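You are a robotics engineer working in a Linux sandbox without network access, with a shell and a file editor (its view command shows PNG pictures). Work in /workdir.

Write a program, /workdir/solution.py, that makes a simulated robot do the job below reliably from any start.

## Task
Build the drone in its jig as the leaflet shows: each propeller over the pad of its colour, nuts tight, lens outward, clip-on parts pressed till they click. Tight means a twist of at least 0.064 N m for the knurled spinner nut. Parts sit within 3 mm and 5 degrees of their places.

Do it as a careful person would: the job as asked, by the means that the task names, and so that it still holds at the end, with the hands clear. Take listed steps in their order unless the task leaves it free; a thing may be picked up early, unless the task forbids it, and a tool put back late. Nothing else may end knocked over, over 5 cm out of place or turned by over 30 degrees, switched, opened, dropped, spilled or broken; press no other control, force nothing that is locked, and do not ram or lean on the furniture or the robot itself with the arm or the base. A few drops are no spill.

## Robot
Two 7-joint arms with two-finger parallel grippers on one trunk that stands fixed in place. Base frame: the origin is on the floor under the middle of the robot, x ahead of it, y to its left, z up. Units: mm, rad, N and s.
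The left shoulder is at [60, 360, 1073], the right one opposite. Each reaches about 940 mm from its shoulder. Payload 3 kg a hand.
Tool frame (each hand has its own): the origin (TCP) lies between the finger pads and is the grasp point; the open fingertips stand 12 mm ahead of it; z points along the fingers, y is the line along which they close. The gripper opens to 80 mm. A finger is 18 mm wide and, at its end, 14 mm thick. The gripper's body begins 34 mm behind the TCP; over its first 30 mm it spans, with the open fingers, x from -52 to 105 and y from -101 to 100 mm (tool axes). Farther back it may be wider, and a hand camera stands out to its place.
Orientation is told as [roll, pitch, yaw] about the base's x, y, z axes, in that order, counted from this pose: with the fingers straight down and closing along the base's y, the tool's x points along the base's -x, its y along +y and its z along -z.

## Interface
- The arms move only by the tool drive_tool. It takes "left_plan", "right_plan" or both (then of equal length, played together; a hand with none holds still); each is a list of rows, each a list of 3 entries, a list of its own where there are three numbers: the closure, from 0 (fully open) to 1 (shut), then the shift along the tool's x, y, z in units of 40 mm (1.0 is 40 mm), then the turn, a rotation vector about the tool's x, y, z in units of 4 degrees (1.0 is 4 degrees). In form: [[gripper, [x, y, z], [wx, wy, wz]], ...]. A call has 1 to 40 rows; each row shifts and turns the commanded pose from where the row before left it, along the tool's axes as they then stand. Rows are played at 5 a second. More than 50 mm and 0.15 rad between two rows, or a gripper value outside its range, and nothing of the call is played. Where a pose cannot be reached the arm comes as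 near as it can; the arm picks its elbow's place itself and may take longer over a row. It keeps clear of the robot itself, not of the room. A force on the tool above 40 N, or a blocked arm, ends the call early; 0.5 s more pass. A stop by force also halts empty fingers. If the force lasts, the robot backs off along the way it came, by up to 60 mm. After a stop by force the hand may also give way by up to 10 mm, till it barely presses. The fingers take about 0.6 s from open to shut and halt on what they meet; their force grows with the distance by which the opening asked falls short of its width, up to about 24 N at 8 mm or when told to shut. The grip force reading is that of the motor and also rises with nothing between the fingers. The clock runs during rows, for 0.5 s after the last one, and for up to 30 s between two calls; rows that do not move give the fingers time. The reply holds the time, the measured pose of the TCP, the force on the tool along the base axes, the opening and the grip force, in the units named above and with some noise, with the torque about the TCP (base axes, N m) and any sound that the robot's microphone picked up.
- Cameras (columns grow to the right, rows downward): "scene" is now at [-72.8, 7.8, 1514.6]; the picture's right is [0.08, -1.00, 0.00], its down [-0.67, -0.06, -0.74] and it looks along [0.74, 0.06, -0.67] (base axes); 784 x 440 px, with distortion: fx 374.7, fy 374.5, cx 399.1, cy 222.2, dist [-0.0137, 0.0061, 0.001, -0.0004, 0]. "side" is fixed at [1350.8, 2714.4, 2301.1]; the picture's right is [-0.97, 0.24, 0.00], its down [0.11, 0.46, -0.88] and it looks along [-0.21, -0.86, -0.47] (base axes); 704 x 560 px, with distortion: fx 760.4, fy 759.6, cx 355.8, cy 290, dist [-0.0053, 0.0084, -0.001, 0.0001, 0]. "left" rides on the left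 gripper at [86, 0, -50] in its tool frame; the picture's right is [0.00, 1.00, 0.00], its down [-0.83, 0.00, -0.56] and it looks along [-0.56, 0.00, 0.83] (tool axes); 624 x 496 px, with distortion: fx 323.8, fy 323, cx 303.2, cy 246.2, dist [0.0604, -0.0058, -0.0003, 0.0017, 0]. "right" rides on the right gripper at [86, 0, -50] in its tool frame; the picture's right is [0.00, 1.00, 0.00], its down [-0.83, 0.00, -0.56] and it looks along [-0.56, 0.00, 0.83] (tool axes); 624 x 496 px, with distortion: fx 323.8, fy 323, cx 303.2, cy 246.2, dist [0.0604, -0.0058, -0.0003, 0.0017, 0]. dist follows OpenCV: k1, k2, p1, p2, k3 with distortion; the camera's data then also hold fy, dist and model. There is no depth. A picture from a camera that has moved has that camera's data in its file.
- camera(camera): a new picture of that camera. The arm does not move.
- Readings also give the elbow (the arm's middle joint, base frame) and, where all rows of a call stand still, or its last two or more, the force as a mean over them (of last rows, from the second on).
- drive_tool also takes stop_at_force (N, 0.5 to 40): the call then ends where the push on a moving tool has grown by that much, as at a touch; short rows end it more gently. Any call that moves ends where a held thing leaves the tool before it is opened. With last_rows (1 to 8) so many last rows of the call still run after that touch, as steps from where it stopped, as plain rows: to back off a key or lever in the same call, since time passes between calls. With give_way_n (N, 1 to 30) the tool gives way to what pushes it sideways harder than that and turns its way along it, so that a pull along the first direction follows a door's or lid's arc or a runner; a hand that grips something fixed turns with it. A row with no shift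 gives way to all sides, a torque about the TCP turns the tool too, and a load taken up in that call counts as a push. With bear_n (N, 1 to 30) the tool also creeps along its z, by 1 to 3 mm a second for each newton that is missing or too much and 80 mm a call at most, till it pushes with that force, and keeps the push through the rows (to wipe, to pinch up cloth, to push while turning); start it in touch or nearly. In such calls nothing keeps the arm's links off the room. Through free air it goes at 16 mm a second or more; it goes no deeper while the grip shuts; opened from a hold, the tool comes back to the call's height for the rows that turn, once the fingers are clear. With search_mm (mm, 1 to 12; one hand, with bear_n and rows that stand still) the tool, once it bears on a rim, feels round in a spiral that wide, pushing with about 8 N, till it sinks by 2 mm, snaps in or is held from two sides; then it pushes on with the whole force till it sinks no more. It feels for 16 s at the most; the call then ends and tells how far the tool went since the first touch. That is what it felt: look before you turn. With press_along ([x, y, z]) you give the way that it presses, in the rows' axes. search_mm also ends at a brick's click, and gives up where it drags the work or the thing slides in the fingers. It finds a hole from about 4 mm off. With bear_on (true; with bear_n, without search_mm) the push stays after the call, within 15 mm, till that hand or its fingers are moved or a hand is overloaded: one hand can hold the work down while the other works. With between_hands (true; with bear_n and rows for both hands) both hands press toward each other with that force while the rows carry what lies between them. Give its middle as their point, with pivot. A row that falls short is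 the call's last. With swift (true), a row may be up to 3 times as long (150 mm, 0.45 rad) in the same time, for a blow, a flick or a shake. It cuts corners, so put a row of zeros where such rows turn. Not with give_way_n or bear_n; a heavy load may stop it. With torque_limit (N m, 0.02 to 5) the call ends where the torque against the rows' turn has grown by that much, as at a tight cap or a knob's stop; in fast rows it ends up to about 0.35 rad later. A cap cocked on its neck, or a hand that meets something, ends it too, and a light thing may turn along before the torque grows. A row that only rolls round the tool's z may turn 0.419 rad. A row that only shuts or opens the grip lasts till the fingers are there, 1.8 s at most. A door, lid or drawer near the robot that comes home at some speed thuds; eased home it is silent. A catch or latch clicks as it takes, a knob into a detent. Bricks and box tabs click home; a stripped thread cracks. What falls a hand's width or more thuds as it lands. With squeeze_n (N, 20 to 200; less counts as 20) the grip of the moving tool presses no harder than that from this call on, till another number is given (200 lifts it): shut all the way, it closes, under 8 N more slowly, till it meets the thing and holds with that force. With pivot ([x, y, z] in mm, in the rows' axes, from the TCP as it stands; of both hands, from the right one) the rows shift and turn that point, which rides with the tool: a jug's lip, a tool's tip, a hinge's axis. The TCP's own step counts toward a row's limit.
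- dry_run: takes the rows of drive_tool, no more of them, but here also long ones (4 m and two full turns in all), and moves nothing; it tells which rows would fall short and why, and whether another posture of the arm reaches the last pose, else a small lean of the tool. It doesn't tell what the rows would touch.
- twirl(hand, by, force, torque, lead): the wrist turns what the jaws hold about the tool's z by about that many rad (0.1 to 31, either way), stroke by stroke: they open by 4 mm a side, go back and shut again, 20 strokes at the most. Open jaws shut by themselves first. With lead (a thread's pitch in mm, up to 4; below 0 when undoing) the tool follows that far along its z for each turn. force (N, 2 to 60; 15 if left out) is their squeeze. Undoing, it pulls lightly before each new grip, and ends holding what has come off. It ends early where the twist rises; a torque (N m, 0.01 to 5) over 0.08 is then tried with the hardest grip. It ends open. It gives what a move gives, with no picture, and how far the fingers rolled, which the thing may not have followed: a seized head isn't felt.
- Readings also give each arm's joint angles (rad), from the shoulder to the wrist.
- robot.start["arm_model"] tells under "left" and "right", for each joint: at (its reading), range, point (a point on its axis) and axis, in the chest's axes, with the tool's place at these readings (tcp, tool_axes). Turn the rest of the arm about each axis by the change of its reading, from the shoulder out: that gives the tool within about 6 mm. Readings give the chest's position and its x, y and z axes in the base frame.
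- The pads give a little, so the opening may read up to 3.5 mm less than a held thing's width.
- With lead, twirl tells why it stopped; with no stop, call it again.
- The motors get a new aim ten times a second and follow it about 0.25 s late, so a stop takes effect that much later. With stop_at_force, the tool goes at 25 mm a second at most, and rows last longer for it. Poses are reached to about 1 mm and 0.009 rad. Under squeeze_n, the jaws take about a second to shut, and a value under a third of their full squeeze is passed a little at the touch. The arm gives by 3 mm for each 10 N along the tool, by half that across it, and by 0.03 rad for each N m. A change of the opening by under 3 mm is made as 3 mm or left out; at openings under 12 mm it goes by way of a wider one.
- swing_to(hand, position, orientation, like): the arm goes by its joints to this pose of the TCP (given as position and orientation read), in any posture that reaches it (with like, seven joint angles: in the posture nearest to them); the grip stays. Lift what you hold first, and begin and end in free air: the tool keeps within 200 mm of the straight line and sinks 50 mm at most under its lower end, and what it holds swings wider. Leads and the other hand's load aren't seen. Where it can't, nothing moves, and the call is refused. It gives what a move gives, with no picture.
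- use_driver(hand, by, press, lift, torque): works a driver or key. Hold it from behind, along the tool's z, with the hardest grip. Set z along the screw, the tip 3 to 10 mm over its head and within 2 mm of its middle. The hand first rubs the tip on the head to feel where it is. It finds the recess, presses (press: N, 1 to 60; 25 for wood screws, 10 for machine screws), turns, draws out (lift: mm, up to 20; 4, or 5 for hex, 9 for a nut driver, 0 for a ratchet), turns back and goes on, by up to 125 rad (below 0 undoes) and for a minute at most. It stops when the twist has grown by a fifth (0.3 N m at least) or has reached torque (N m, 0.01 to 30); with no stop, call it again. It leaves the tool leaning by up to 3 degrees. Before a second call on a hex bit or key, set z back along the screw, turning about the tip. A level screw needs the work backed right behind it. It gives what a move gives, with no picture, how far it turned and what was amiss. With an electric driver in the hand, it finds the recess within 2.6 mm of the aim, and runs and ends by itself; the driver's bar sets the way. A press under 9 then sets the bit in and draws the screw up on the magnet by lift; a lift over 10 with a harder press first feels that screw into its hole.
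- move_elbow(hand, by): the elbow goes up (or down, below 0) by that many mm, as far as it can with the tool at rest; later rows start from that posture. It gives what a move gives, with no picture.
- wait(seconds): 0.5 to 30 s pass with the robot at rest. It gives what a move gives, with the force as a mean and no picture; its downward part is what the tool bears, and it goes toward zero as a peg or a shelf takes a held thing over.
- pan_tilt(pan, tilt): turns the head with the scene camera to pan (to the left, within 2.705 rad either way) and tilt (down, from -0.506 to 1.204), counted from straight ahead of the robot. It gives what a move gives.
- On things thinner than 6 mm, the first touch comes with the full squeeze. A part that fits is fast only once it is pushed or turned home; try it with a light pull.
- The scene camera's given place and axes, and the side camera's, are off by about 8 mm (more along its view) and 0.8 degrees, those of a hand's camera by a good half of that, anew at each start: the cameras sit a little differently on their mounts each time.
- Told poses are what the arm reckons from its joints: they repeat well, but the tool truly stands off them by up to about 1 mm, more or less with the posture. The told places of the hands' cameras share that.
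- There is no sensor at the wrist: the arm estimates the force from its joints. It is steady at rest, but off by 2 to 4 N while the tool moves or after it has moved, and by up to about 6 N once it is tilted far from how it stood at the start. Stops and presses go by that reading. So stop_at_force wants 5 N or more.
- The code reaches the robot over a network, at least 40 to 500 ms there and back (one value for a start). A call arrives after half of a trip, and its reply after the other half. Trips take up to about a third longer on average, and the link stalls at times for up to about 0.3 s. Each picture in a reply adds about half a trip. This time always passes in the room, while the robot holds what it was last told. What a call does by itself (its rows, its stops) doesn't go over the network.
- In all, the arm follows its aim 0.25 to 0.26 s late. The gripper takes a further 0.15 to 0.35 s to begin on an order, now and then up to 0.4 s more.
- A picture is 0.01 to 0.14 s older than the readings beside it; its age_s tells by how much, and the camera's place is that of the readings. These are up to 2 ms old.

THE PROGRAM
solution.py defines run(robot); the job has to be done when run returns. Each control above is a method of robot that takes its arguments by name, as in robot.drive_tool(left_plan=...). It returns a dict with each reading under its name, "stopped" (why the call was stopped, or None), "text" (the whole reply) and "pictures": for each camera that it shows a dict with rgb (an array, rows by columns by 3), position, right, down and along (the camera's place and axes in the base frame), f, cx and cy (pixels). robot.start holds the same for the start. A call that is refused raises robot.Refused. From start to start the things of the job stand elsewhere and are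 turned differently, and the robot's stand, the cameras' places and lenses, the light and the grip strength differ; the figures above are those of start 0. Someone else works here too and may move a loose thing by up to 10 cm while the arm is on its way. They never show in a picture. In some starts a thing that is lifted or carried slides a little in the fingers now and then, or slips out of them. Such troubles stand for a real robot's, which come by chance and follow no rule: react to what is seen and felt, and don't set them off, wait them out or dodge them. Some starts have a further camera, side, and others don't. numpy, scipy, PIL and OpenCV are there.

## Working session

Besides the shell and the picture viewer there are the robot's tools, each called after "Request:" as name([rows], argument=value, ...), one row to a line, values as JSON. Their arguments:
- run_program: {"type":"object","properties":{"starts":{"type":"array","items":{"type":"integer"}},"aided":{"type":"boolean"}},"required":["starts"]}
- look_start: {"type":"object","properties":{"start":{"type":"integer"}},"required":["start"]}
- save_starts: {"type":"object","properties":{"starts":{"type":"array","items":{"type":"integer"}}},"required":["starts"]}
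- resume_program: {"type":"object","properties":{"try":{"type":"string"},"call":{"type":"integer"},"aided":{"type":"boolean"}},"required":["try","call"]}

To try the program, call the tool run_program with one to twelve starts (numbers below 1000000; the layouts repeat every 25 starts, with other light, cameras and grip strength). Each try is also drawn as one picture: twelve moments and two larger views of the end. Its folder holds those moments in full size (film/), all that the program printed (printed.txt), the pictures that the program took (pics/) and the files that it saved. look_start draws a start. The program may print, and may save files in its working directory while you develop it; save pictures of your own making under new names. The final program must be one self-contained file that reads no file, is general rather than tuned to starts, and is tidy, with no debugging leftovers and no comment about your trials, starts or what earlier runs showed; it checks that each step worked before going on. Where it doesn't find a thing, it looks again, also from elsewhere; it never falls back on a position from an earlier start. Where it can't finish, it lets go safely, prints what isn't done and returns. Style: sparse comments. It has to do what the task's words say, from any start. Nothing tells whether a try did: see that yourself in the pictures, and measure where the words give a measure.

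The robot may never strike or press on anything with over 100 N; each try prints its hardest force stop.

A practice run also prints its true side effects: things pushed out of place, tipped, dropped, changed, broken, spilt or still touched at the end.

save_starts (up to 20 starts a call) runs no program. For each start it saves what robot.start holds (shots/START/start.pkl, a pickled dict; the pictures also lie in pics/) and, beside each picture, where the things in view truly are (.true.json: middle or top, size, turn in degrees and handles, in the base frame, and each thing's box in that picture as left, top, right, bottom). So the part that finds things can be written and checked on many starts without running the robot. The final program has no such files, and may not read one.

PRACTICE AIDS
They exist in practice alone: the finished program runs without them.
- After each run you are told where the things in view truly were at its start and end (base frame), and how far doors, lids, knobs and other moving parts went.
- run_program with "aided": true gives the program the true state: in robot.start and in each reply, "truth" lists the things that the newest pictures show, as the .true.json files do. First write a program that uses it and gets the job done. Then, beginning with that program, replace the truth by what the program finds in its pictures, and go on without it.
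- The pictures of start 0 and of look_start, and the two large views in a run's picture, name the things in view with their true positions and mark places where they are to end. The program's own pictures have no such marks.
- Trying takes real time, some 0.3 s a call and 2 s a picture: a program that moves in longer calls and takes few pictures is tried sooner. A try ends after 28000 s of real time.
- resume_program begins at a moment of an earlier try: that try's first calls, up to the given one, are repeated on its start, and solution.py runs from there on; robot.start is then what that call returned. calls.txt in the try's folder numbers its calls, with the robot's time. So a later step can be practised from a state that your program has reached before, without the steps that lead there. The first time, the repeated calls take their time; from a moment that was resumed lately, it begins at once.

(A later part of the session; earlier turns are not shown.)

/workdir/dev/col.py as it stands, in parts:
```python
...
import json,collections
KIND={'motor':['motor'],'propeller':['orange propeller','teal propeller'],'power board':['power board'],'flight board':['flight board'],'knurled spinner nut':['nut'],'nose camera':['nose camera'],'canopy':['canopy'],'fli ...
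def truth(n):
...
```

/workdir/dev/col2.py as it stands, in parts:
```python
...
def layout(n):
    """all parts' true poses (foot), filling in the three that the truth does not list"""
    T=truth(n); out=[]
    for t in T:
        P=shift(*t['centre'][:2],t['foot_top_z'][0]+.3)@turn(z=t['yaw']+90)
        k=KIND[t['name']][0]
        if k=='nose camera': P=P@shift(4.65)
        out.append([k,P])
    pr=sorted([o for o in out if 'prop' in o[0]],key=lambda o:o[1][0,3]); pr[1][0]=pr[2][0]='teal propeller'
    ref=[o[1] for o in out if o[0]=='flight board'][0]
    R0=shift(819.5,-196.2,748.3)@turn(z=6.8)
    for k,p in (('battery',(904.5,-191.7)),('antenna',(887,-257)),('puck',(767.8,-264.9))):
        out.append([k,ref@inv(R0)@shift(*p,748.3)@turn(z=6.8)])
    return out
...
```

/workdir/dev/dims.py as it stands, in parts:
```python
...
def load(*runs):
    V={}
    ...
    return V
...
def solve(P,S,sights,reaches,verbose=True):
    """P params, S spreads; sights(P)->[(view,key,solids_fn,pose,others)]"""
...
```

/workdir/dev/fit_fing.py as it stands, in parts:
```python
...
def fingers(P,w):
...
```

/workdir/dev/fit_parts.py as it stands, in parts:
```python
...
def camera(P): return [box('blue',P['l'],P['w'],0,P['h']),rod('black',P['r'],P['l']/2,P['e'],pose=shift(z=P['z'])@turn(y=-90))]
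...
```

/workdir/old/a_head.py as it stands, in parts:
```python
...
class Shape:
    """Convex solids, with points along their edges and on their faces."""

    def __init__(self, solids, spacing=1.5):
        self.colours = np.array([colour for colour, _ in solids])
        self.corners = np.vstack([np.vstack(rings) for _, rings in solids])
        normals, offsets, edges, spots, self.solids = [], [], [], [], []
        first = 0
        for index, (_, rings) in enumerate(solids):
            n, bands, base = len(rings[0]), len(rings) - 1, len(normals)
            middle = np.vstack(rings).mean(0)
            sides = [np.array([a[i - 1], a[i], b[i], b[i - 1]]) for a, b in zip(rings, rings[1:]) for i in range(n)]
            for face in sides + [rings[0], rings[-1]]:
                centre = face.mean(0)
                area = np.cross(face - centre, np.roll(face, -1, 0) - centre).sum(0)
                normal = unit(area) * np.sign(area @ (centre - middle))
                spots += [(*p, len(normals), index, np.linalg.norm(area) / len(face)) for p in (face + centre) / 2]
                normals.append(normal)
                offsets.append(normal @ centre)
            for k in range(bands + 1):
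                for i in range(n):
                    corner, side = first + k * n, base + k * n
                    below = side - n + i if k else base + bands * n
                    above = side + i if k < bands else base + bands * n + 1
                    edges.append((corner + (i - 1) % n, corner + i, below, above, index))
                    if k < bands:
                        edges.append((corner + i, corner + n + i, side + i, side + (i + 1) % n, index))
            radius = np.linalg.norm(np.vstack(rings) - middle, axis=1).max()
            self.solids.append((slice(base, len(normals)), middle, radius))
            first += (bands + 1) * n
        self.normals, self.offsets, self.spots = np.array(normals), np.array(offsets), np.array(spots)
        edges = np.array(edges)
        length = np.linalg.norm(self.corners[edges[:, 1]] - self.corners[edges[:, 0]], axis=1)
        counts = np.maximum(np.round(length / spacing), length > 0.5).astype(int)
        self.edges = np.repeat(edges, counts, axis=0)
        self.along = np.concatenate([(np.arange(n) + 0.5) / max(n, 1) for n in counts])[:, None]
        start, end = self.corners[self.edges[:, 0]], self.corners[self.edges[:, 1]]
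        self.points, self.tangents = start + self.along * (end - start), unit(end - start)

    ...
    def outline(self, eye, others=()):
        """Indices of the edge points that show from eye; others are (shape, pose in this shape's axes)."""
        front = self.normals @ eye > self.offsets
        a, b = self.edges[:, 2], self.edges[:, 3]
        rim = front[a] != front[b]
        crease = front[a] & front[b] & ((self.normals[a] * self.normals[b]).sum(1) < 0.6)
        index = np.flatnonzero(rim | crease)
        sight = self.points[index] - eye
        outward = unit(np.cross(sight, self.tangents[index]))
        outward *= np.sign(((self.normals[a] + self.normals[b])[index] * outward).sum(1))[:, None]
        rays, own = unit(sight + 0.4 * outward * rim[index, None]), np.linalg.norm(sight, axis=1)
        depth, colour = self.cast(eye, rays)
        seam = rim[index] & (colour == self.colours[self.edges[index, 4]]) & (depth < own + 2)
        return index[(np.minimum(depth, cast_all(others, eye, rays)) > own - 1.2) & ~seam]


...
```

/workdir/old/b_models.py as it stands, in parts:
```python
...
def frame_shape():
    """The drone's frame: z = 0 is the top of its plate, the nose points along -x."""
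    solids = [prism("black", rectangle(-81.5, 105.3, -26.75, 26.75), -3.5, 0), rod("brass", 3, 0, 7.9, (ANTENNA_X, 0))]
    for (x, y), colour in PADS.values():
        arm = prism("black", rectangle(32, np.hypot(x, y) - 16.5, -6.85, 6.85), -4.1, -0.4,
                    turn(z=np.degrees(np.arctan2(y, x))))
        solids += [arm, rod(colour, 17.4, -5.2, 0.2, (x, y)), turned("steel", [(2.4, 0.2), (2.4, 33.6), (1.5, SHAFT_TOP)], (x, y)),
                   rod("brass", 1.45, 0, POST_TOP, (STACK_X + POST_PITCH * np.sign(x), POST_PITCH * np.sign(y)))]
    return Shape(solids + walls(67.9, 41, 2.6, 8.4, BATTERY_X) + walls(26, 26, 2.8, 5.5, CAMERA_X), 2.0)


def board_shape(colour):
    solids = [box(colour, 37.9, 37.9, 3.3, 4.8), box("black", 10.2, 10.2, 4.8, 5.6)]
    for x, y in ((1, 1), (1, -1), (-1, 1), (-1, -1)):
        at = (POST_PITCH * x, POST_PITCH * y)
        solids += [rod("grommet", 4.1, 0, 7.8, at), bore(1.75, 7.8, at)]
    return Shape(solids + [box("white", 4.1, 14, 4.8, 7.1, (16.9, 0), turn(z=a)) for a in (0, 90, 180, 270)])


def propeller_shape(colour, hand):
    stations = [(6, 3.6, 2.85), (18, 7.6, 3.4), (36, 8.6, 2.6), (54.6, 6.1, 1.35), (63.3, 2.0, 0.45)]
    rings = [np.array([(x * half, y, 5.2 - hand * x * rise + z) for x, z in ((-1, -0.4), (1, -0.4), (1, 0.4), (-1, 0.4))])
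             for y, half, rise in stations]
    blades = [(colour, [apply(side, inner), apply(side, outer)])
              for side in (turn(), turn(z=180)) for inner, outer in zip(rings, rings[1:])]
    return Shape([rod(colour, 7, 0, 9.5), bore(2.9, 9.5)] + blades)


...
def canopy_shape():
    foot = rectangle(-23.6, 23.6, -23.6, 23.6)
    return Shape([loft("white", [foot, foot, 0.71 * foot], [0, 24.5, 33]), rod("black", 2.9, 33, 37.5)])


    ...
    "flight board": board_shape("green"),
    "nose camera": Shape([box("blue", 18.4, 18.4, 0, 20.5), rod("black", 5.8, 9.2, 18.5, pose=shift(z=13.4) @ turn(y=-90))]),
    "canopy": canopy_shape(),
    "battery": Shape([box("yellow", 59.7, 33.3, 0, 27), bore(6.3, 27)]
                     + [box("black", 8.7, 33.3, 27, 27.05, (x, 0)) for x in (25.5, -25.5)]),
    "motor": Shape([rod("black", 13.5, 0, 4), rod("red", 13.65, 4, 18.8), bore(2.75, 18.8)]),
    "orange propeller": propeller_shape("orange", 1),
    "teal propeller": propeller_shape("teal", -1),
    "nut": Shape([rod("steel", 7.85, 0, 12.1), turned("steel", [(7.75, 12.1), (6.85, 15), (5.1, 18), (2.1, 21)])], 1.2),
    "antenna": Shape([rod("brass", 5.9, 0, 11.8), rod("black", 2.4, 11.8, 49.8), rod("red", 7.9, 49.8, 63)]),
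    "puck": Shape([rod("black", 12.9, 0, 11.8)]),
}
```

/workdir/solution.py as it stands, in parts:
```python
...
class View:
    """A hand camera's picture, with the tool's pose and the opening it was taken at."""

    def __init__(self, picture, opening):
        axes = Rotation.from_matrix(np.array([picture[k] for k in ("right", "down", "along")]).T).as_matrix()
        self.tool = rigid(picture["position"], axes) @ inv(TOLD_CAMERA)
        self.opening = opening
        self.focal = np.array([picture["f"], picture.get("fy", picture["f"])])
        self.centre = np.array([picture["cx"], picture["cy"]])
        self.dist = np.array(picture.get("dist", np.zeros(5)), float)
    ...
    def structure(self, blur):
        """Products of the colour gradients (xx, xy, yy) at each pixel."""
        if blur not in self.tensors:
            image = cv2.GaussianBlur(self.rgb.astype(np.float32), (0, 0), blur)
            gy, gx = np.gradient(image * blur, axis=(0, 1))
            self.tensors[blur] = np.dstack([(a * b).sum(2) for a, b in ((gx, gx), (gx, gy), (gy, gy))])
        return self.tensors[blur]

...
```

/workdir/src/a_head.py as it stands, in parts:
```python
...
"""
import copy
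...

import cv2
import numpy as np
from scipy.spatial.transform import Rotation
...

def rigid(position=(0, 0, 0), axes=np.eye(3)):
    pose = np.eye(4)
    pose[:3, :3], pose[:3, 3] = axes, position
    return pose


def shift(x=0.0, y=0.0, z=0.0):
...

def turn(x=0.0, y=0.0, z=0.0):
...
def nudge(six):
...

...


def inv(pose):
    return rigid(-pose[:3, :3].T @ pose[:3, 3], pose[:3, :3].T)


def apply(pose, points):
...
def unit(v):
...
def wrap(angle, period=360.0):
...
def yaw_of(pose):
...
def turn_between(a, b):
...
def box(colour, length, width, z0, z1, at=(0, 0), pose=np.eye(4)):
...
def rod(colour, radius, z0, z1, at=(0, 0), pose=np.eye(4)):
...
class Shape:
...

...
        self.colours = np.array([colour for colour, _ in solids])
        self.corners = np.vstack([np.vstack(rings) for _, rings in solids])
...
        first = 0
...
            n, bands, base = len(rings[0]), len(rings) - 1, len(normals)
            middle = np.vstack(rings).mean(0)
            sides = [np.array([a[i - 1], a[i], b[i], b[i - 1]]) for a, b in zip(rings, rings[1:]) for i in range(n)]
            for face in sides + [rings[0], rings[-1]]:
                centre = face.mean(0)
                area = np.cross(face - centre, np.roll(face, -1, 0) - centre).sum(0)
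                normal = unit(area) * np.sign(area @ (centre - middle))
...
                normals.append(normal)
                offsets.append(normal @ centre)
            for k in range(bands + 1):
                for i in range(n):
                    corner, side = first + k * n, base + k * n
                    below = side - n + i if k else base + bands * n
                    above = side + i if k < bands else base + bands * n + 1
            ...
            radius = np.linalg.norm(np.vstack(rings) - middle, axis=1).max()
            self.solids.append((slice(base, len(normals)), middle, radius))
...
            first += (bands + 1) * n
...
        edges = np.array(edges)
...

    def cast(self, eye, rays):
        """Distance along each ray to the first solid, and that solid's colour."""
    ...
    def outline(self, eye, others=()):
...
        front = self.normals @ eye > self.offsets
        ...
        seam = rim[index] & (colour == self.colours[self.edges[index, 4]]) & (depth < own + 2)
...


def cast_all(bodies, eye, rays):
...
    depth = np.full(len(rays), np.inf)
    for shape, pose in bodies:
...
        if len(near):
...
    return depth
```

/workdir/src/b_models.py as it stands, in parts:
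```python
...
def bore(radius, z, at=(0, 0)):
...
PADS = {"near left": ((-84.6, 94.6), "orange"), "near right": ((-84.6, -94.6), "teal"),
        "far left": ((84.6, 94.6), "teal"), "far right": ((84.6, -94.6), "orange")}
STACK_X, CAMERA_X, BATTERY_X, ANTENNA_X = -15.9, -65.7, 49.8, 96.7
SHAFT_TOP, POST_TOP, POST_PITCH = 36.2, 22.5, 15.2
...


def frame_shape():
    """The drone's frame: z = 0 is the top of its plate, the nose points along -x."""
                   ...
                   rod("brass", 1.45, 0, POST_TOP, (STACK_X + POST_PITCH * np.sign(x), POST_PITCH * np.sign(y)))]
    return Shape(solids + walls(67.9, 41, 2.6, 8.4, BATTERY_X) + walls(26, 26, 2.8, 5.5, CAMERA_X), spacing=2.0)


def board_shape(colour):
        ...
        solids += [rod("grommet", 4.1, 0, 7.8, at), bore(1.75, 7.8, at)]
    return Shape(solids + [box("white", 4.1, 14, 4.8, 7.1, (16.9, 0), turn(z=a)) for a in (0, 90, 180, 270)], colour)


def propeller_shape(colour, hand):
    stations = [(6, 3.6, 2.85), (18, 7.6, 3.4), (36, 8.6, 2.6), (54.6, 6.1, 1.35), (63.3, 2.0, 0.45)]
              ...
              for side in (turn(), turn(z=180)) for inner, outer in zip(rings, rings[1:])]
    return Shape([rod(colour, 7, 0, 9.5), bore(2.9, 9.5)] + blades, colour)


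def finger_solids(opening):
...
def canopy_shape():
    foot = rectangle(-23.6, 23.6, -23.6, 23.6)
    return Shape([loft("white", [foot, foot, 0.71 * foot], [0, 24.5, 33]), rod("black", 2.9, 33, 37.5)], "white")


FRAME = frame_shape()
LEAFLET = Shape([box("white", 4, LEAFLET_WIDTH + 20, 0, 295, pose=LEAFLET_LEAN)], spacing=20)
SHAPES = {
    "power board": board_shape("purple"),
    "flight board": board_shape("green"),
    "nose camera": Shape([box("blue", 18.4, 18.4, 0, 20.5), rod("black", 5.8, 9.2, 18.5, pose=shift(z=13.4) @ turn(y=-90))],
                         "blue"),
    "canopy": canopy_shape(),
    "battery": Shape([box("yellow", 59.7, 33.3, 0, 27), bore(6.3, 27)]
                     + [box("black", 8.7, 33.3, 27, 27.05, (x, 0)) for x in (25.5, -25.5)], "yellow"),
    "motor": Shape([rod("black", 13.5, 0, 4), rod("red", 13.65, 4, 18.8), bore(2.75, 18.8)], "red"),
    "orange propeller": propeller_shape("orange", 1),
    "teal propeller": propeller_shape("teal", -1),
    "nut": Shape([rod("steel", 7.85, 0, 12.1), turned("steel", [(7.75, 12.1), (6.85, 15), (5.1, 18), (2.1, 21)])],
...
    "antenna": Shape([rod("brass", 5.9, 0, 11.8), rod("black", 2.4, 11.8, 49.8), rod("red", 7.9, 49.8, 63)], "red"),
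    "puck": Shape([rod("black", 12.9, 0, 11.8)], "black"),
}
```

```bash
cd /workdir && mkdir -p old && cp src/*.py old/ && cat > src/c_vision.py <<'E'


# ---------------------------------------------------------------- pictures

TOLD_CAMERA = rigid((86, 0, -50), np.array([[0, -0.8274, -0.5617], [1, 0, 0], [0, -0.5617, 0.8274]]))

# hue, how far it may be off, range of saturation, range of brightness
COLOURS = {"orange": (26, 14, 0.42, 2, 0.25, 2), "teal": (185, 17, 0.42, 2, 0.2, 2), "yellow": (52, 14, 0.38, 2, 0.35, 2),
           "red": (0, 16, 0.45, 2, 0.12, 2), "blue": (220, 20, 0.42, 2, 0.15, 2), "purple": (268, 32, 0.16, 2, 0.15, 2),
           "green": (105, 45, 0.22, 2, 0.12, 2), "white": (0, 999, -1, 0.22, 0.55, 2), "black": (0, 999, -1, 0.45, -1, 0.36),
           "steel": (0, 999, -1, 0.26, 0.2, 2)}


class View:
    """A hand camera's picture, with the tool's pose and the opening it was taken at."""

    def __init__(self, picture, opening, mount):
        axes = Rotation.from_matrix(np.array([picture[k] for k in ("right", "down", "along")]).T).as_matrix()
        self.tool = rigid(picture["position"], axes) @ inv(TOLD_CAMERA)
        self.camera = self.tool @ mount
        self.fingers = Shape(finger_solids(opening)), self.tool
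        self.focal = np.array([picture["f"], picture.get("fy", picture["f"])])
        self.centre = np.array([picture["cx"], picture["cy"]])
        self.dist = np.array(picture.get("dist", np.zeros(5)), float)
        self.rgb = picture["rgb"][:, :, :3].astype(np.float32)
        self.size = np.array(self.rgb.shape[1::-1])
        self.smooth = cv2.GaussianBlur(self.rgb, (0, 0), 0.6)
        self.maps = {}

    def remounted(self, mount):
        view = copy.copy(self)
        view.camera = self.tool @ mount
        return view

    def structure(self, blur):
        """Products of the colour gradients (xx, xy, yy) at each pixel."""
        if blur not in self.maps:
            gy, gx = np.gradient(cv2.GaussianBlur(self.rgb, (0, 0), blur) * blur, axis=(0, 1))
            self.maps[blur] = np.dstack([(a * b).sum(2) for a, b in ((gx, gx), (gx, gy), (gy, gy))])
        return self.maps[blur]

    def likeness(self, colour):
        if colour not in self.maps:
            hue, off, s0, s1, v0, v1 = COLOURS[colour]
            h, s, v = cv2.split(cv2.cvtColor(self.smooth / 255, cv2.COLOR_RGB2HSV))
            margins = (off - abs(wrap(h - hue))) / 10, np.minimum(s - s0, s1 - s) / 0.12, np.minimum(v - v0, v1 - v) / 0.12
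            self.maps[colour] = np.prod(np.clip(0.5 + np.array(margins), 0, 1), axis=0)
        return self.maps[colour]

    def project(self, points):
        local = apply(inv(self.camera), points)
        x, y = (np.clip(local[..., i] / np.maximum(local[..., 2], 1.0), -1.6, 1.6) for i in (0, 1))
        k1, k2, p1, p2, k3 = self.dist
        r2 = x * x + y * y
        radial = 1 + r2 * (k1 + r2 * (k2 + r2 * k3))
        bent = np.stack([x * radial + 2 * p1 * x * y + p2 * (r2 + 2 * x * x),
                         y * radial + p1 * (r2 + 2 * y * y) + 2 * p2 * x * y], -1)
        return bent * self.focal + self.centre

    def rays(self, pixels):
        flat = cv2.undistortPoints(((pixels - self.centre) / self.focal)[:, None], np.eye(3), self.dist)[:, 0]
        return unit(np.c_[flat, np.ones(len(flat))]) @ self.camera[:3, :3].T

    def shows(self, pixels, margin=3):
        return ((pixels > margin) & (pixels < self.size - 1 - margin)).all(-1)

    def sees(self, points, others):
        """Which points lie in the picture with nothing in front of them."""
        sight = points - self.camera[:3, 3]
        free = cast_all([*others, self.fingers], self.camera[:3, 3], unit(sight)) > np.linalg.norm(sight, axis=1) - 0.3
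        return free & self.shows(self.project(points))

    def outline(self, shape, pose, others, margin=3):
        """The shape's edge points that show, their directions, and the share of them that nothing hides."""
        back = inv(pose)
        index, whole = shape.outline(apply(back, self.camera[:3, 3]), [(s, back @ p) for s, p in [*others, self.fingers]])
        index = index[self.shows(self.project(apply(pose, shape.points[index])), margin)]
        return shape.points[index], shape.tangents[index], len(index) / max(whole, 1)


def sample(image, pixels):
    flat = pixels.astype(np.float32).reshape(-1, pixels.shape[-2], 2)
    values = cv2.remap(image, flat, None, cv2.INTER_LINEAR, borderMode=cv2.BORDER_REPLICATE)
    return values.reshape(pixels.shape[:-1] + image.shape[2:])


class Match:
    """The picture's edges next to a shape's outline."""

    def __init__(self, view, shape, pose, others, reach):
        self.points, tangents, _ = view.outline(shape, pose, others, reach + 2)
        pixels = view.project(apply(pose, self.points))
        tangent = unit(view.project(apply(pose, self.points + 0.1 * tangents)) - pixels)
        self.normal = tangent[:, ::-1] * [-1, 1]
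        self.found, self.weight = pixels, np.zeros(len(pixels))
        if len(pixels) == 0:
            return
        steps = np.arange(-reach - 1, reach + 1.01, 0.5)
        line = pixels[:, None] + steps[None, :, None] * self.normal[:, None]
        profile = sum(sample(view.smooth, line + s * tangent[:, None]) for s in (-1.2, 0, 1.2)) / 3
        slope = np.linalg.norm(profile[:, 2:] - profile[:, :-2], axis=2)
        low, mid, high = slope[:, :-2], slope[:, 1:-1], slope[:, 2:]
        steps = steps[2:-2]
        merit = np.sqrt(mid) * ((mid >= low) & (mid > high)) * np.exp(-0.7 * (steps / reach) ** 2)
        rows, best = np.arange(len(pixels)), merit.argmax(1)
        low, mid, high = low[rows, best], mid[rows, best], high[rows, best]
        fine = np.clip(0.25 * (high - low) / np.maximum(2 * mid - low - high, 1e-3), -0.25, 0.25)
        self.found = pixels + (steps[best] + fine)[:, None] * self.normal
        self.weight = np.clip((mid - 4) / 14, 0, 1) * (merit[rows, best] > 0)

    def errors(self, view, pose):
        return ((view.project(apply(pose, self.points)) - self.found) * self.normal).sum(1)


def refine(scene, spread, reaches=(4, 3, 2)):
    """Fits the numbers of scene(numbers) -> [(view, shape, pose, other bodies)], each from 0 with the given
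    prior spread. Returns them and the share of the outlines that lies on the pictures' edges."""
    spread = np.asarray(spread, float)
    numbers = np.zeros(len(spread))
    for reach in reaches:
        matches = [Match(*sight, reach) for sight in scene(numbers)]
        weight = np.concatenate([m.weight for m in matches])
        if len(weight) < 12:
            return numbers, 0.0

        def errors(values):
            return np.concatenate([m.errors(view, pose) for m, (view, _, pose, _) in zip(matches, scene(values))])

        error = errors(numbers)
        slopes = np.array([(errors(numbers + 0.01 * e) - error) / 0.01 for e in np.eye(len(spread))]).T
        step = np.zeros(len(spread))
        for scale in np.geomspace(reach / 2, reach / 5, 6):
            w = 0.25 * weight / (1 + ((error + slopes @ step) / scale) ** 2) ** 2
            step = -np.linalg.solve((slopes.T * w) @ slopes + np.diag(spread ** -2),
                                    (slopes.T * w) @ error + numbers / spread ** 2)
        numbers = numbers + step
    return numbers, float(np.mean((abs(errors(numbers)) < 1.0) * (weight > 0.15)))


def grid(*axes):
    return np.stack(np.meshgrid(*axes, indexing="ij"), -1).reshape(-1, len(axes))


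def span(half, step):
    count = int(np.ceil(half / step))
    return np.arange(-count, count + 1) * step


def sweep(view, shape, pose, others, offsets, blur=1.0, most=150):
    """How well outline and colour agree with the picture, with the shape shifted by each offset (base axes)."""
    points, tangents, shown = view.outline(shape, pose, others)
    if len(points) < 8 or shown < 0.15:
        return np.zeros(len(offsets))
    thin = slice(None, None, 1 + len(points) // most)
    points, ahead = apply(pose, points[thin]), apply(pose, points[thin] + 0.1 * tangents[thin])
    tx, ty = unit(view.project(ahead) - view.project(points)).T
    xx, xy, yy = np.moveaxis(sample(view.structure(blur), view.project(points + offsets[:, None])), -1, 0)
    along = xx * tx * tx + 2 * xy * tx * ty + yy * ty * ty
    across = np.sqrt(np.maximum(xx + yy - 3 * along, 0))
    score = (across / (across + 6)).mean(1)
    spots = apply(pose, shape.key_spots)
    spots = spots[view.sees(spots, [*others, (shape, pose)])]
    if len(spots) > 2:
        score *= 0.2 + 0.8 * sample(view.likeness(shape.key), view.project(spots + offsets[:, None])).mean(1)
    return score


def locate(view, shape, poses, others, offsets, spread, blur=1.0):
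    """The best of the poses, shifted by the best offset and refined; spread is along and about the base's axes.
    Returns it with its score."""
    scores = np.array([sweep(view, shape, pose, others, offsets, blur) for pose in poses])
    which, where = np.unravel_index(scores.argmax(), scores.shape)
    rough = shift(*offsets[where]) @ poses[which]
    numbers, share = refine(lambda numbers: [(view, shape, nudge_about(rough, numbers), others)], spread)
    pose = nudge_about(rough, numbers)
    return pose, share * sweep(view, shape, pose, others, np.zeros((1, 3)))[0]


def search(view, shape, rests, places, others):
    """Where the shape shows, lying in one of its rests on one of the places: [(score, pose)], best first."""
    height = np.mean([apply(rest, shape.key_spots)[:, 2].mean() for rest in rests])
    middles = places + height * Z
    tinted = cv2.dilate(view.likeness(shape.key), np.ones((9, 9)))
    edged = cv2.dilate(view.structure(1.6)[..., ::2].sum(2), np.ones((31, 31)))
    pixels = view.project(middles)[:, None]
    keep = np.flatnonzero((sample(tinted, pixels)[:, 0] > 0.5) & (sample(edged, pixels)[:, 0] > 20))
    places = places[keep[view.sees(middles[keep], others)]]
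    tiles, seeds = places[:, :2] // 50 @ [1000, 1], []
    for tile in np.unique(tiles):
        own = places[tiles == tile]
        middle = own.mean(0)
        for rest in rests:
            scores = sweep(view, shape, shift(*middle) @ rest, others, own - middle, 1.6, 60)
            seeds.append((scores.max(), shift(*own[scores.argmax()]) @ rest))
    found = []
    for _, seed in apart([s for s in seeds if s[0] > 0.2], shape, 12)[:8]:
        pose, score = locate(view, shape, [seed], others, grid(span(3, 1), span(3, 1), [0]), [2, 2, 1, 0.1, 0.1, 4])
        found.append((score * min(1, 1.5 * view.outline(shape, pose, others)[2]), pose))
    return apart(found, shape, 12)


def apart(scored, shape, gap):
    """The best of (score, pose) pairs, less those within gap of a better one."""
    kept = []
    for score, pose in sorted(scored, key=lambda pair: -pair[0]):
        if all(np.linalg.norm(apply(pose, shape.middle) - apply(other, shape.middle)) > gap for _, other in kept):
            kept.append((score, pose))
    return kept


def blobs(view, colour):
    """Rays to the largest roundish patches of a colour."""
    _, _, stats, middles = cv2.connectedComponentsWithStats((view.likeness(colour) > 0.5).astype(np.uint8))
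    width, height, area = stats[:, 2:].T
    keep = np.flatnonzero((area > 60) & (area > 0.4 * np.maximum(width, height) ** 2) & (width < view.size[0] / 3))
    keep = keep[np.argsort(-area[keep])][:6]
    return view.rays(middles[keep]) if len(keep) else np.zeros((0, 3))


def find_frame(view):
    """The frame's pose from three of its coloured pads, or None."""
    eye, rays, guesses = view.camera[:3, 3], {colour: blobs(view, colour) for colour in ("orange", "teal")}, []
    for pads in itertools.combinations(PADS.values(), 3):
        model = np.array([complex(*at) for at, _ in pads])
        for three in itertools.product(*(rays[colour][rays[colour][:, 2] < -0.2] for _, colour in pads)):
            seen = np.array([complex(*(ray[:2] / -ray[2])) for ray in three])
            if seen.std() > 0.02:
                factor, origin = np.polyfit(seen, model, 1)
                miss, drop = abs(factor * seen + origin - model).max(), abs(factor)
                foot = -origin / factor * drop
                guesses.append((miss, shift(*eye) @ shift(foot.real, foot.imag, -drop) @ turn(z=-np.angle(factor, True))))
    fits = [locate(view, FRAME, [pose], [], grid(span(4, 2), span(4, 2), span(6, 3)), [3, 3, 5, 0.7, 0.7, 2], 1.6)
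            for miss, pose in sorted(guesses, key=lambda pair: pair[0])[:8] if miss < 9]
    pose, score = max(fits, key=lambda pair: pair[1], default=(None, 0))
    return pose if score > 0.25 else None


def find_leaflet(views, frame):
    """The leaflet's pose behind the frame, from its white rim against what lies round it."""
    half = LEAFLET_WIDTH / 2
    rim = np.array([(y, 0, 0, 1) for y in np.arange(8 - half, half, 16)]
                   + [(s * half, z, -s, 0) for s in (1, -1) for z in np.arange(8, 130, 12)])
    inner, outer = (apply(LEAFLET_LEAN, np.c_[np.zeros(len(rim)), rim[:, :2] + d * rim[:, 2:]]) for d in (5, -6))
    whites = []
    for view in views:
        white = cv2.GaussianBlur(view.rgb.min(2) / 255, (0, 0), 1.5)
        shape, tool = view.fingers
        for corners in np.split(view.project(apply(tool, shape.corners)), 2):
            cv2.fillConvexPoly(white, cv2.convexHull(corners.astype(np.int32)), np.nan)
        white[[0, -1]] = white[:, [0, -1]] = np.nan
        whites.append(white)
    places = apply(frame, grid(np.arange(90, 330, 4), span(320, 8), [TABLE]))
    best = []
    for yaw in yaw_of(frame) + span(24, 2):
        score = 0
        for view, white in zip(views, whites):
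            a, b = (sample(white, view.project(places[:, None] + apply(turn(z=yaw), side))) for side in (inner, outer))
            score = score + np.nansum(np.clip(a - b, -0.25, 0.25), axis=1)
        best.append((score.max(), shift(*places[score.argmax()]) @ turn(z=yaw)))
    score, pose = max(best, key=lambda pair: pair[0])
    return pose if score > 4 else None


def fit_fingers(view):
    """The camera's mount, roughly, from where the fingers show."""
    shape, tool = view.fingers
    bare = view.remounted(TOLD_CAMERA)
    bare.fingers = shape, shift(z=1e4)
    pose, _ = locate(bare, shape, [tool], [], grid(*[span(10, 1.25)] * 3), [2, 2, 2, 0.1, 0.1, 0.1], 2.0)
    return inv(pose) @ bare.camera


def calibrate(views, mount, frame):
    """The camera's mount and the frame's pose that suit all views of the frame and the fingers."""
    def scene(numbers):
        placed = [view.remounted(mount @ nudge(numbers[:6])) for view in views]
        return ([(view, FRAME, nudge_about(frame, numbers[6:]), []) for view in placed]
                + [(view, *view.fingers, []) for view in placed[:2]])

    numbers, share = refine(scene, [3, 3, 3, 0.7, 0.7, 0.7, 5, 5, 5, 0.1, 0.1, 2], (9, 7, 5, 4, 3, 2, 2))
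    return mount @ nudge(numbers[:6]), nudge_about(frame, numbers[6:]), share
E
python3 - <<'E'
import re
s=open('/workdir/src/a_head.py').read()
s=s.replace("import cv2\n","import copy\nimport itertools\nfrom dataclasses import dataclass\n\nimport cv2\n")
s=s.replace('''def inv(pose):''','''def nudge_about(pose, six):
    """The pose shifted along, and turned in place about, the base's axes."""
    return rigid(pose[:3, 3] + six[:3], turn(*six[3:])[:3, :3] @ pose[:3, :3])


def inv(pose):''')
s=s.replace('''    """Convex solids, with points along their edges and on their faces."""

    def __init__(self, solids, spacing=1.5):''','''    """Convex solids, with points along their edges and spots on the faces that have the key colour."""

    def __init__(self, solids, key="", spacing=1.5):''')
s=s.replace('''                spots += [(*p, len(normals), index, np.linalg.norm(area) / len(face)) for p in (face + centre) / 2]
''','''                if colour == key:
                    spots += [(*p, np.linalg.norm(area) / len(face)) for p in (face + centre) / 2]
''')
s=s.replace("for index, (_, rings) in enumerate(solids):","for index, (colour, rings) in enumerate(solids):")
s=s.replace('''        self.normals, self.offsets, self.spots = np.array(normals), np.array(offsets), np.array(spots)
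''','''        self.normals, self.offsets = np.array(normals), np.array(offsets)
        self.middle = (self.corners.min(0) + self.corners.max(0)) / 2
        spots = np.reshape(spots, (-1, 4))
        covered = np.cumsum(spots[:, 3])
        self.key = key
        self.key_spots = spots[np.searchsorted(covered, np.linspace(0.01, 0.99, 48) * covered[-1]), :3] if key else spots[:, :3]
''')
s=s.replace('''        """Indices of the edge points that show from eye; others are (shape, pose in this shape's axes)."""''','''        """Indices of the edge points that show from eye, and how many would without the other bodies."""''')
s=s.replace('''        return index[(np.minimum(depth, cast_all(others, eye, rays)) > own - 1.2) & ~seam]''','''        bare = (depth > own - 1.2) & ~seam
        return index[bare & (cast_all(others, eye, rays) > own - 1.2)], bare.sum()''')
s=s.replace('''    depth = np.full(len(rays), np.inf)
    for shape, pose in bodies:
        depth = np.minimum(depth, shape.cast(apply(inv(pose), eye), rays @ pose[:3, :3])[0])
    return depth''','''    """Distance along each ray to the first of the bodies, which are (shape, pose) pairs."""
    depth = np.full(len(rays), np.inf)
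    for shape, pose in bodies:
        to = apply(pose, shape.middle) - eye
        near = np.flatnonzero(to @ to - (rays @ to) ** 2 < shape.radius ** 2)
        if len(near):
            depth[near] = np.minimum(depth[near], shape.cast(apply(inv(pose), eye), rays[near] @ pose[:3, :3])[0])
    return depth''')
s=s.replace('''        spots = np.reshape(spots, (-1, 4))''','''        self.radius = np.linalg.norm(self.corners - self.middle, axis=1).max()
        spots = np.reshape(spots, (-1, 4))''')
s=s.replace('''        self.corners = np.vstack([np.vstack(rings) for _, rings in solids])
''','''        self.corners = np.vstack([np.vstack(rings) for _, rings in solids])
''')
s=s.replace("self.solids.append((slice(base, len(normals)), middle, radius))","self.solids.append((slice(base, len(normals)), middle, radius))\n            self.hulls.append(np.vstack(rings))")
s=s.replace("normals, offsets, edges, spots, self.solids = [], [], [], [], []","normals, offsets, edges, spots, self.solids, self.hulls = [], [], [], [], [], []")
open('/workdir/src/a_head.py','w').write(s)
s=open('/workdir/src/b_models.py').read()
s=s.replace("CAMERA_X), 2.0)","CAMERA_X), spacing=2.0)")
s=s.replace("for a in (0, 90, 180, 270)])","for a in (0, 90, 180, 270)], colour)")
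s=s.replace("bore(2.9, 9.5)] + blades)","bore(2.9, 9.5)] + blades, colour)")
s=s.replace('rod("black", 2.9, 33, 37.5)])','rod("black", 2.9, 33, 37.5)], "white")')
s=s.replace('turn(y=-90))]),','turn(y=-90))],\n                         "blue"),')
s=s.replace('for x in (25.5, -25.5)]),','for x in (25.5, -25.5)], "yellow"),')
s=s.replace('bore(2.75, 18.8)]),','bore(2.75, 18.8)], "red"),')
s=s.replace('(2.1, 21)])], 1.2),','(2.1, 21)])],\n                 "steel", 1.2),')
s=s.replace('49.8, 63)]),','49.8, 63)], "red"),')
s=s.replace('0, 11.8)]),\n}','0, 11.8)], "black"),\n}')
s=s.replace("SHAFT_TOP, POST_TOP, POST_PITCH = 36.2, 22.5, 15.2\n","SHAFT_TOP, POST_TOP, POST_PITCH = 36.2, 22.5, 15.2\nTABLE, MAT = -37.0, -34.0\nLEAFLET_WIDTH, LEAFLET_LEAN = 412, turn(y=25)\n")
s=s.replace("FRAME = frame_shape()\n","FRAME = frame_shape()\nLEAFLET = Shape([box(\"white\", 4, LEAFLET_WIDTH + 20, 0, 295, pose=LEAFLET_LEAN)], spacing=20)\n")
open('/workdir/src/b_models.py','w').write(s)
E
cat > dev/lib.py <<'E'
import sys,pickle,json,glob,time,collections
np_src=''.join(open(f).read() for f in sorted(glob.glob('/workdir/src/*.py')))
exec(compile(np_src,'sol','exec'))
np.set_printoptions(precision=2,suppress=True,linewidth=170)
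def draw(v,items,sc=1.5,col=None):
    im=cv2.resize(np.clip(v.rgb[:,:,::-1],0,255).astype(np.uint8),None,fx=sc,fy=sc,interpolation=cv2.INTER_CUBIC)
    for it in items:
        shape,pose,others=it[:3]
        m=Match(v,shape,pose,others,2); e=m.errors(v,pose); px=v.project(apply(pose,m.points))
        for p,ee,w in zip(px,e,m.weight):
            cv2.circle(im,tuple(np.round(((p+.5)*sc-.5)*8).astype(int).tolist()),6,(0,255,0) if abs(ee)<.7 and w>.15 else (0,0,255),-1,cv2.LINE_AA,3)
        if len(it)>3: cv2.putText(im,it[3],tuple((v.project(pose[:3,3])*sc+[8,-8]).astype(int).tolist()),0,.45,(255,0,255),1,cv2.LINE_AA)
    return im
def tile(ims,cols):
    ims=list(ims)
    while len(ims)%cols: ims.append(np.zeros_like(ims[0]))
    return np.vstack([np.hstack(ims[i:i+cols]) for i in range(0,len(ims),cols)])
def six(a,b):
    d=inv(a)@b; return np.r_[d[:3,3],turn_between(a,b)]
KIND={'motor':'motor','propeller':'orange propeller','power board':'power board','flight board':'flight board','knurled spinner nut':'nut','nose camera':'nose camera','canopy':'canopy','flight battery':'battery','position puck':'puck','tail aerial':'antenna'}
def truth(n):
    out={}
    for f in glob.glob(f'/workdir/shots/{n}/pics/*.true.json'):
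        for t in json.load(open(f))['things']: out[(t['name'],tuple(t['centre']))]=t
    return list(out.values())
def layout(n):
    out=[]
    for t in truth(n):
        P=shift(*t['centre'][:2],t['foot_top_z'][0]+.3)@turn(z=t['yaw']+90); k=KIND[t['name']]
        if k=='nose camera': P=P@shift(4.65)
        out.append([k,P])
    pr=sorted([o for o in out if 'prop' in o[0]],key=lambda o:o[1][0,3]); pr[1][0]=pr[2][0]='teal propeller'
    ref=[o[1] for o in out if o[0]=='flight board'][0]; R0=shift(819.5,-196.2,748.3)@turn(z=6.8)
    for k,p in (('battery',(904.5,-191.7)),('antenna',(887,-257)),('puck',(767.8,-264.9))):
        out.append([k,ref@inv(R0)@shift(*p,748.3)@turn(z=6.8)])
    return out
E
cat > dev/v1.py <<'E'
exec(open('dev/lib.py').read())
out={};ims=[]
for n in range(25):
    s=pickle.load(open(f'shots/{n}/start.pkl','rb')); V=[];Fs=[]
    for h in ('left','right'):
        t=time.time(); v=View(s['pictures'][h],80,TOLD_CAMERA); m=fit_fingers(v); v=v.remounted(m); t1=time.time(); F=find_frame(v); V.append(v)
        print(n,h,six(TOLD_CAMERA,m),None if F is None else (F[:3,3],round(yaw_of(F),1),round(locate(v,FRAME,[F],[],np.zeros((1,3)),[1]*6)[1],2)),f'{t1-t:.1f} {time.time()-t1:.1f}')
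        if F is not None: Fs.append(F)
    if Fs:
        F=shift(*Fs[0][:2,3],782)@turn(z=yaw_of(Fs[0])); t=time.time(); L=find_leaflet(V,F); print('   leaflet',None if L is None else (L[:3,3],yaw_of(L).round(1)),f'{time.time()-t:.1f}')
        out[n]=(F,L); ims.append(draw(V[0],[(FRAME,Fs[0],[])]+([(Shape([box('w',1,LEAFLET_WIDTH,0,290,pose=LEAFLET_LEAN)]),L,[])] if L is not None else []),.6)[::-1,::-1])
pickle.dump(out,open('dev/lay.pkl','wb')); cv2.imwrite('v/m.png',tile(ims,5))
E
python3 dev/v1.py
```

```text
0 left [ 2.02 -2.52  3.59  0.    0.    0.01] (array([769.97,  60.76, 784.21]), np.float64(0.2), np.float64(0.58)) 0.2 0.3
0 right [ 4.    1.    1.57  0.   -0.01 -0.02] None 0.1 0.0
   leaflet (array([979.63, 189.31, 745.  ]), np.float64(0.2)) 1.5
1 left [ 2.91  3.53 -4.78 -0.    0.02  0.03] (array([768.22,  63.14, 784.25]), np.float64(0.2), np.float64(0.51)) 0.1 0.1
1 right [ 0.03  4.64 -3.68 -0.    0.01  0.02] (array([767.03,  61.42, 781.89]), np.float64(0.1), np.float64(0.49)) 0.1 0.1
   leaflet (array([977.77, 207.8 , 745.  ]), np.float64(-1.8)) 1.5
2 left [-0.33 -0.6  -0.82 -0.    0.    0.01] (array([772.03,  62.96, 784.19]), np.float64(0.8), np.float64(0.46)) 0.1 0.3
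2 right [-0.73 -0.66  1.38 -0.   -0.    0.  ] (array([769.23,  62.09, 789.15]), np.float64(-0.1), np.float64(0.53)) 0.1 0.1
   leaflet (array([1004.25,  194.17,  745.  ]), np.float64(-3.2)) 1.5
3 left [ 2.78  0.11 -8.2  -0.    0.01  0.03] (array([767.87,  57.66, 786.8 ]), np.float64(-0.6), np.float64(0.51)) 0.1 0.3
3 right [-0.05  0.61  2.53 -0.    0.01  0.03] (array([763.69,  63.47, 781.64]), np.float64(0.6), np.float64(0.52)) 0.1 0.3
   leaflet (array([995.5 , 207.22, 745.  ]), np.float64(-6.6)) 1.5
4 left [ 2.76 -1.75 -1.18  0.   -0.01 -0.02] (array([768.54,  62.76, 782.78]), np.float64(-0.4), np.float64(0.53)) 0.1 0.3
4 right [ 1.26 -0.44  5.85  0.    0.02  0.03] None 0.1 0.0
   leaflet (array([978.8 , 101.39, 745.  ]), np.float64(15.6)) 1.6
5 left [4.72 0.06 1.79 0.   0.01 0.01] (array([769.62,  62.78, 784.29]), np.float64(0.3), np.float64(0.53)) 0.1 0.3
5 right [-9.14 -0.91 -4.3  -0.   -0.   -0.01] (array([764.7 ,  63.72, 782.37]), np.float64(0.4), np.float64(0.56)) 0.1 0.1
   leaflet (array([975.07, 183.71, 745.  ]), np.float64(4.3)) 1.5
6 left [ 0.53  3.36 13.29  0.    0.    0.  ] (array([768.76,  63.15, 784.82]), np.float64(0.2), np.float64(0.52)) 0.1 0.3
6 right [ 1.1  -2.09 -0.81 -0.    0.01  0.02] (array([767.75,  60.41, 779.63]), np.float64(0.1), np.float64(0.53)) 0.1 0.1
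   leaflet (array([970.26, 247.69, 745.  ]), np.float64(0.2)) 1.4
7 left [ -2.61  -3.82 -11.46  -0.    -0.02  -0.03] (array([767.48,  65.19, 781.32]), np.float64(0.2), np.float64(0.55)) 0.1 0.3
7 right [ 3.43 -0.56 -3.71  0.    0.    0.  ] None 0.1 0.0
   leaflet (array([973.1 , 177.89, 745.  ]), np.float64(-7.8)) 1.5
8 left [ 0.71  1.44 -8.26 -0.   -0.01 -0.01] (array([769.19,  62.7 , 783.58]), np.float64(0.1), np.float64(0.58)) 0.1 0.3
8 right [ 7.25  1.   -1.89 -0.01 -0.   -0.01] (array([767.12,  63.71, 777.98]), np.float64(0.2), np.float64(0.56)) 0.1 0.1
   leaflet (array([970.84, 247.08, 745.  ]), np.float64(0.1)) 1.5
9 left [1.26 4.15 0.98 0.   0.   0.02] (array([767.84,  62.92, 782.79]), np.float64(0.5), np.float64(0.59)) 0.1 0.3
9 right [ 1.47 -3.25  4.06 -0.   -0.   -0.01] (array([767.62,  63.54, 779.02]), np.float64(0.1), np.float64(0.54)) 0.1 0.1
   leaflet (array([980.6 , 200.86, 745.  ]), np.float64(0.5)) 1.5
10 left [-2.9  -1.45 -5.8   0.    0.01  0.03] (array([770.39,  60.79, 784.81]), np.float64(-0.1), np.float64(0.62)) 0.1 0.3
10 right [ 3.62 -2.39 -4.57  0.   -0.01 -0.03] (array([768.54,  59.48, 782.15]), np.float64(-0.4), np.float64(0.51)) 0.1 0.3
   leaflet (array([988.68, 220.39, 745.  ]), np.float64(1.9)) 1.4
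11 left [-0.14 -2.44 -8.27 -0.   -0.01 -0.03] (array([770.26,  63.44, 783.22]), np.float64(0.1), np.float64(0.56)) 0.1 0.3
11 right [ 2.03 -0.81 -4.08  0.   -0.01 -0.01] None 0.1 0.0
   leaflet (array([988.11, 143.85, 745.  ]), np.float64(12.1)) 1.4
12 left [  0.91   4.91 -10.02  -0.    -0.01  -0.02] (array([767.3 ,  64.83, 781.98]), np.float64(0.0), np.float64(0.52)) 0.1 0.1
12 right [ 2.93  1.83  4.44 -0.   -0.   -0.  ] (array([770.26,  59.52, 783.61]), np.float64(-0.1), np.float64(0.53)) 0.1 0.3
   leaflet (array([993.24, 232.92, 745.  ]), np.float64(-4.0)) 1.5
13 left [-0.36 -2.8   4.61 -0.    0.01  0.01] (array([769.02,  61.96, 783.21]), np.float64(0.2), np.float64(0.48)) 0.1 0.3
13 right [ 4.33  2.13 -1.49  0.   -0.01 -0.02] (array([772.09,  57.42, 781.49]), np.float64(-0.7), np.float64(0.52)) 0.1 0.1
   leaflet (array([994.43, 230.74, 745.  ]), np.float64(4.2)) 1.5
14 left [ 0.48  1.85  5.8  -0.    0.    0.01] (array([769.57,  60.64, 786.89]), np.float64(-0.2), np.float64(0.5)) 0.1 0.3
14 right [-0.25 -0.07 -3.23 -0.    0.    0.  ] None 0.1 0.0
   leaflet (array([980.21, 219.8 , 745.  ]), np.float64(1.8)) 1.6
15 left [-2.85 -0.99 -1.08  0.    0.02  0.03] (array([768.27,  62.13, 783.29]), np.float64(0.1), np.float64(0.59)) 0.1 0.3
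15 right [ 1.61 -0.82 -2.24 -0.    0.01  0.02] None 0.1 0.0
   leaflet (array([990.15, 166.39, 745.  ]), np.float64(-5.9)) 1.5
16 left [ 1.86 -2.68 -1.56 -0.    0.   -0.  ] (array([769.38,  61.76, 784.12]), np.float64(-0.0), np.float64(0.52)) 0.1 0.3
16 right [ 5.76  2.78 -2.9  -0.    0.02  0.03] (array([769.58,  58.47, 780.73]), np.float64(-0.2), np.float64(0.51)) 0.1 0.3
   leaflet (array([995.5 , 205.58, 745.  ]), np.float64(4.0)) 1.5
17 left [-5.31 -2.9  -8.88  0.    0.02  0.04] (array([768.89,  62.4 , 783.91]), np.float64(-0.2), np.float64(0.47)) 0.1 0.3
17 right [ 3.48 -4.97 -9.12 -0.   -0.01 -0.03] (array([773.54,  57.81, 786.77]), np.float64(-0.5), np.float64(0.52)) 0.1 0.1
   leaflet (array([967.33, 189.72, 745.  ]), np.float64(1.8)) 1.4
18 left [-1.29  4.54 12.41 -0.   -0.01 -0.  ] (array([763.13,  61.85, 783.28]), np.float64(-0.0), np.float64(0.53)) 0.1 0.3
18 right [-1.44  1.44 -2.96  0.   -0.01 -0.03] (array([772.3 ,  63.75, 781.99]), np.float64(-0.5), np.float64(0.51)) 0.1 0.1
   leaflet (array([997.21, 173.68, 745.  ]), np.float64(-6.0)) 1.4
19 left [ 4.11  1.42  2.1  -0.   -0.   -0.  ] (array([769.14,  62.35, 783.01]), np.float64(0.1), np.float64(0.48)) 0.1 0.3
19 right [ 3.9   5.88  9.4  -0.    0.    0.01] None 0.1 0.0
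   leaflet (array([970.82, 246.71, 745.  ]), np.float64(0.1)) 1.4
20 left [-3.    0.46  1.66  0.   -0.   -0.01] (array([768.04,  61.26, 784.34]), np.float64(-0.5), np.float64(0.46)) 0.1 0.1
20 right [-8.76  5.39 -0.72 -0.   -0.   -0.  ] (array([763.02,  47.99, 798.47]), np.float64(-0.3), np.float64(0.45)) 0.1 0.3
   leaflet (array([999.38, 211.21, 745.  ]), np.float64(7.5)) 1.4
21 left [0.88 3.32 5.59 0.   0.   0.  ] (array([767.51,  60.89, 782.91]), np.float64(-0.2), np.float64(0.55)) 0.1 0.3
21 right [-3.95  0.8   6.3  -0.   -0.   -0.01] None 0.1 0.0
   leaflet (array([974.24, 227.99, 745.  ]), np.float64(-8.2)) 1.4
22 left [ 1.28 -2.3  -1.95  0.01  0.01  0.03] (array([769.53,  59.96, 785.38]), np.float64(0.2), np.float64(0.54)) 0.1 0.3
22 right [1.24 1.58 1.94 0.   0.01 0.02] None 0.1 0.0
   leaflet (array([991.13, 196.61, 745.  ]), np.float64(8.2)) 1.4
23 left [-2.75  1.77  3.33 -0.   -0.01 -0.03] (array([766.43,  61.3 , 783.  ]), np.float64(-0.4), np.float64(0.55)) 0.1 0.3
23 right [ 3.6   2.85 -8.3  -0.   -0.01 -0.02] None 0.1 0.0
   leaflet (array([977.29, 179.78, 745.  ]), np.float64(3.6)) 1.5
24 left [  0.49   0.63 -10.78   0.    -0.    -0.01] (array([768.11,  62.61, 784.46]), np.float64(-0.3), np.float64(0.46)) 0.1 0.1
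24 right [-0.78 -3.01 -7.63  0.   -0.   -0.01] None 0.1 0.0
   leaflet (array([982.64, 181.66, 745.  ]), np.float64(5.7)) 1.5
```

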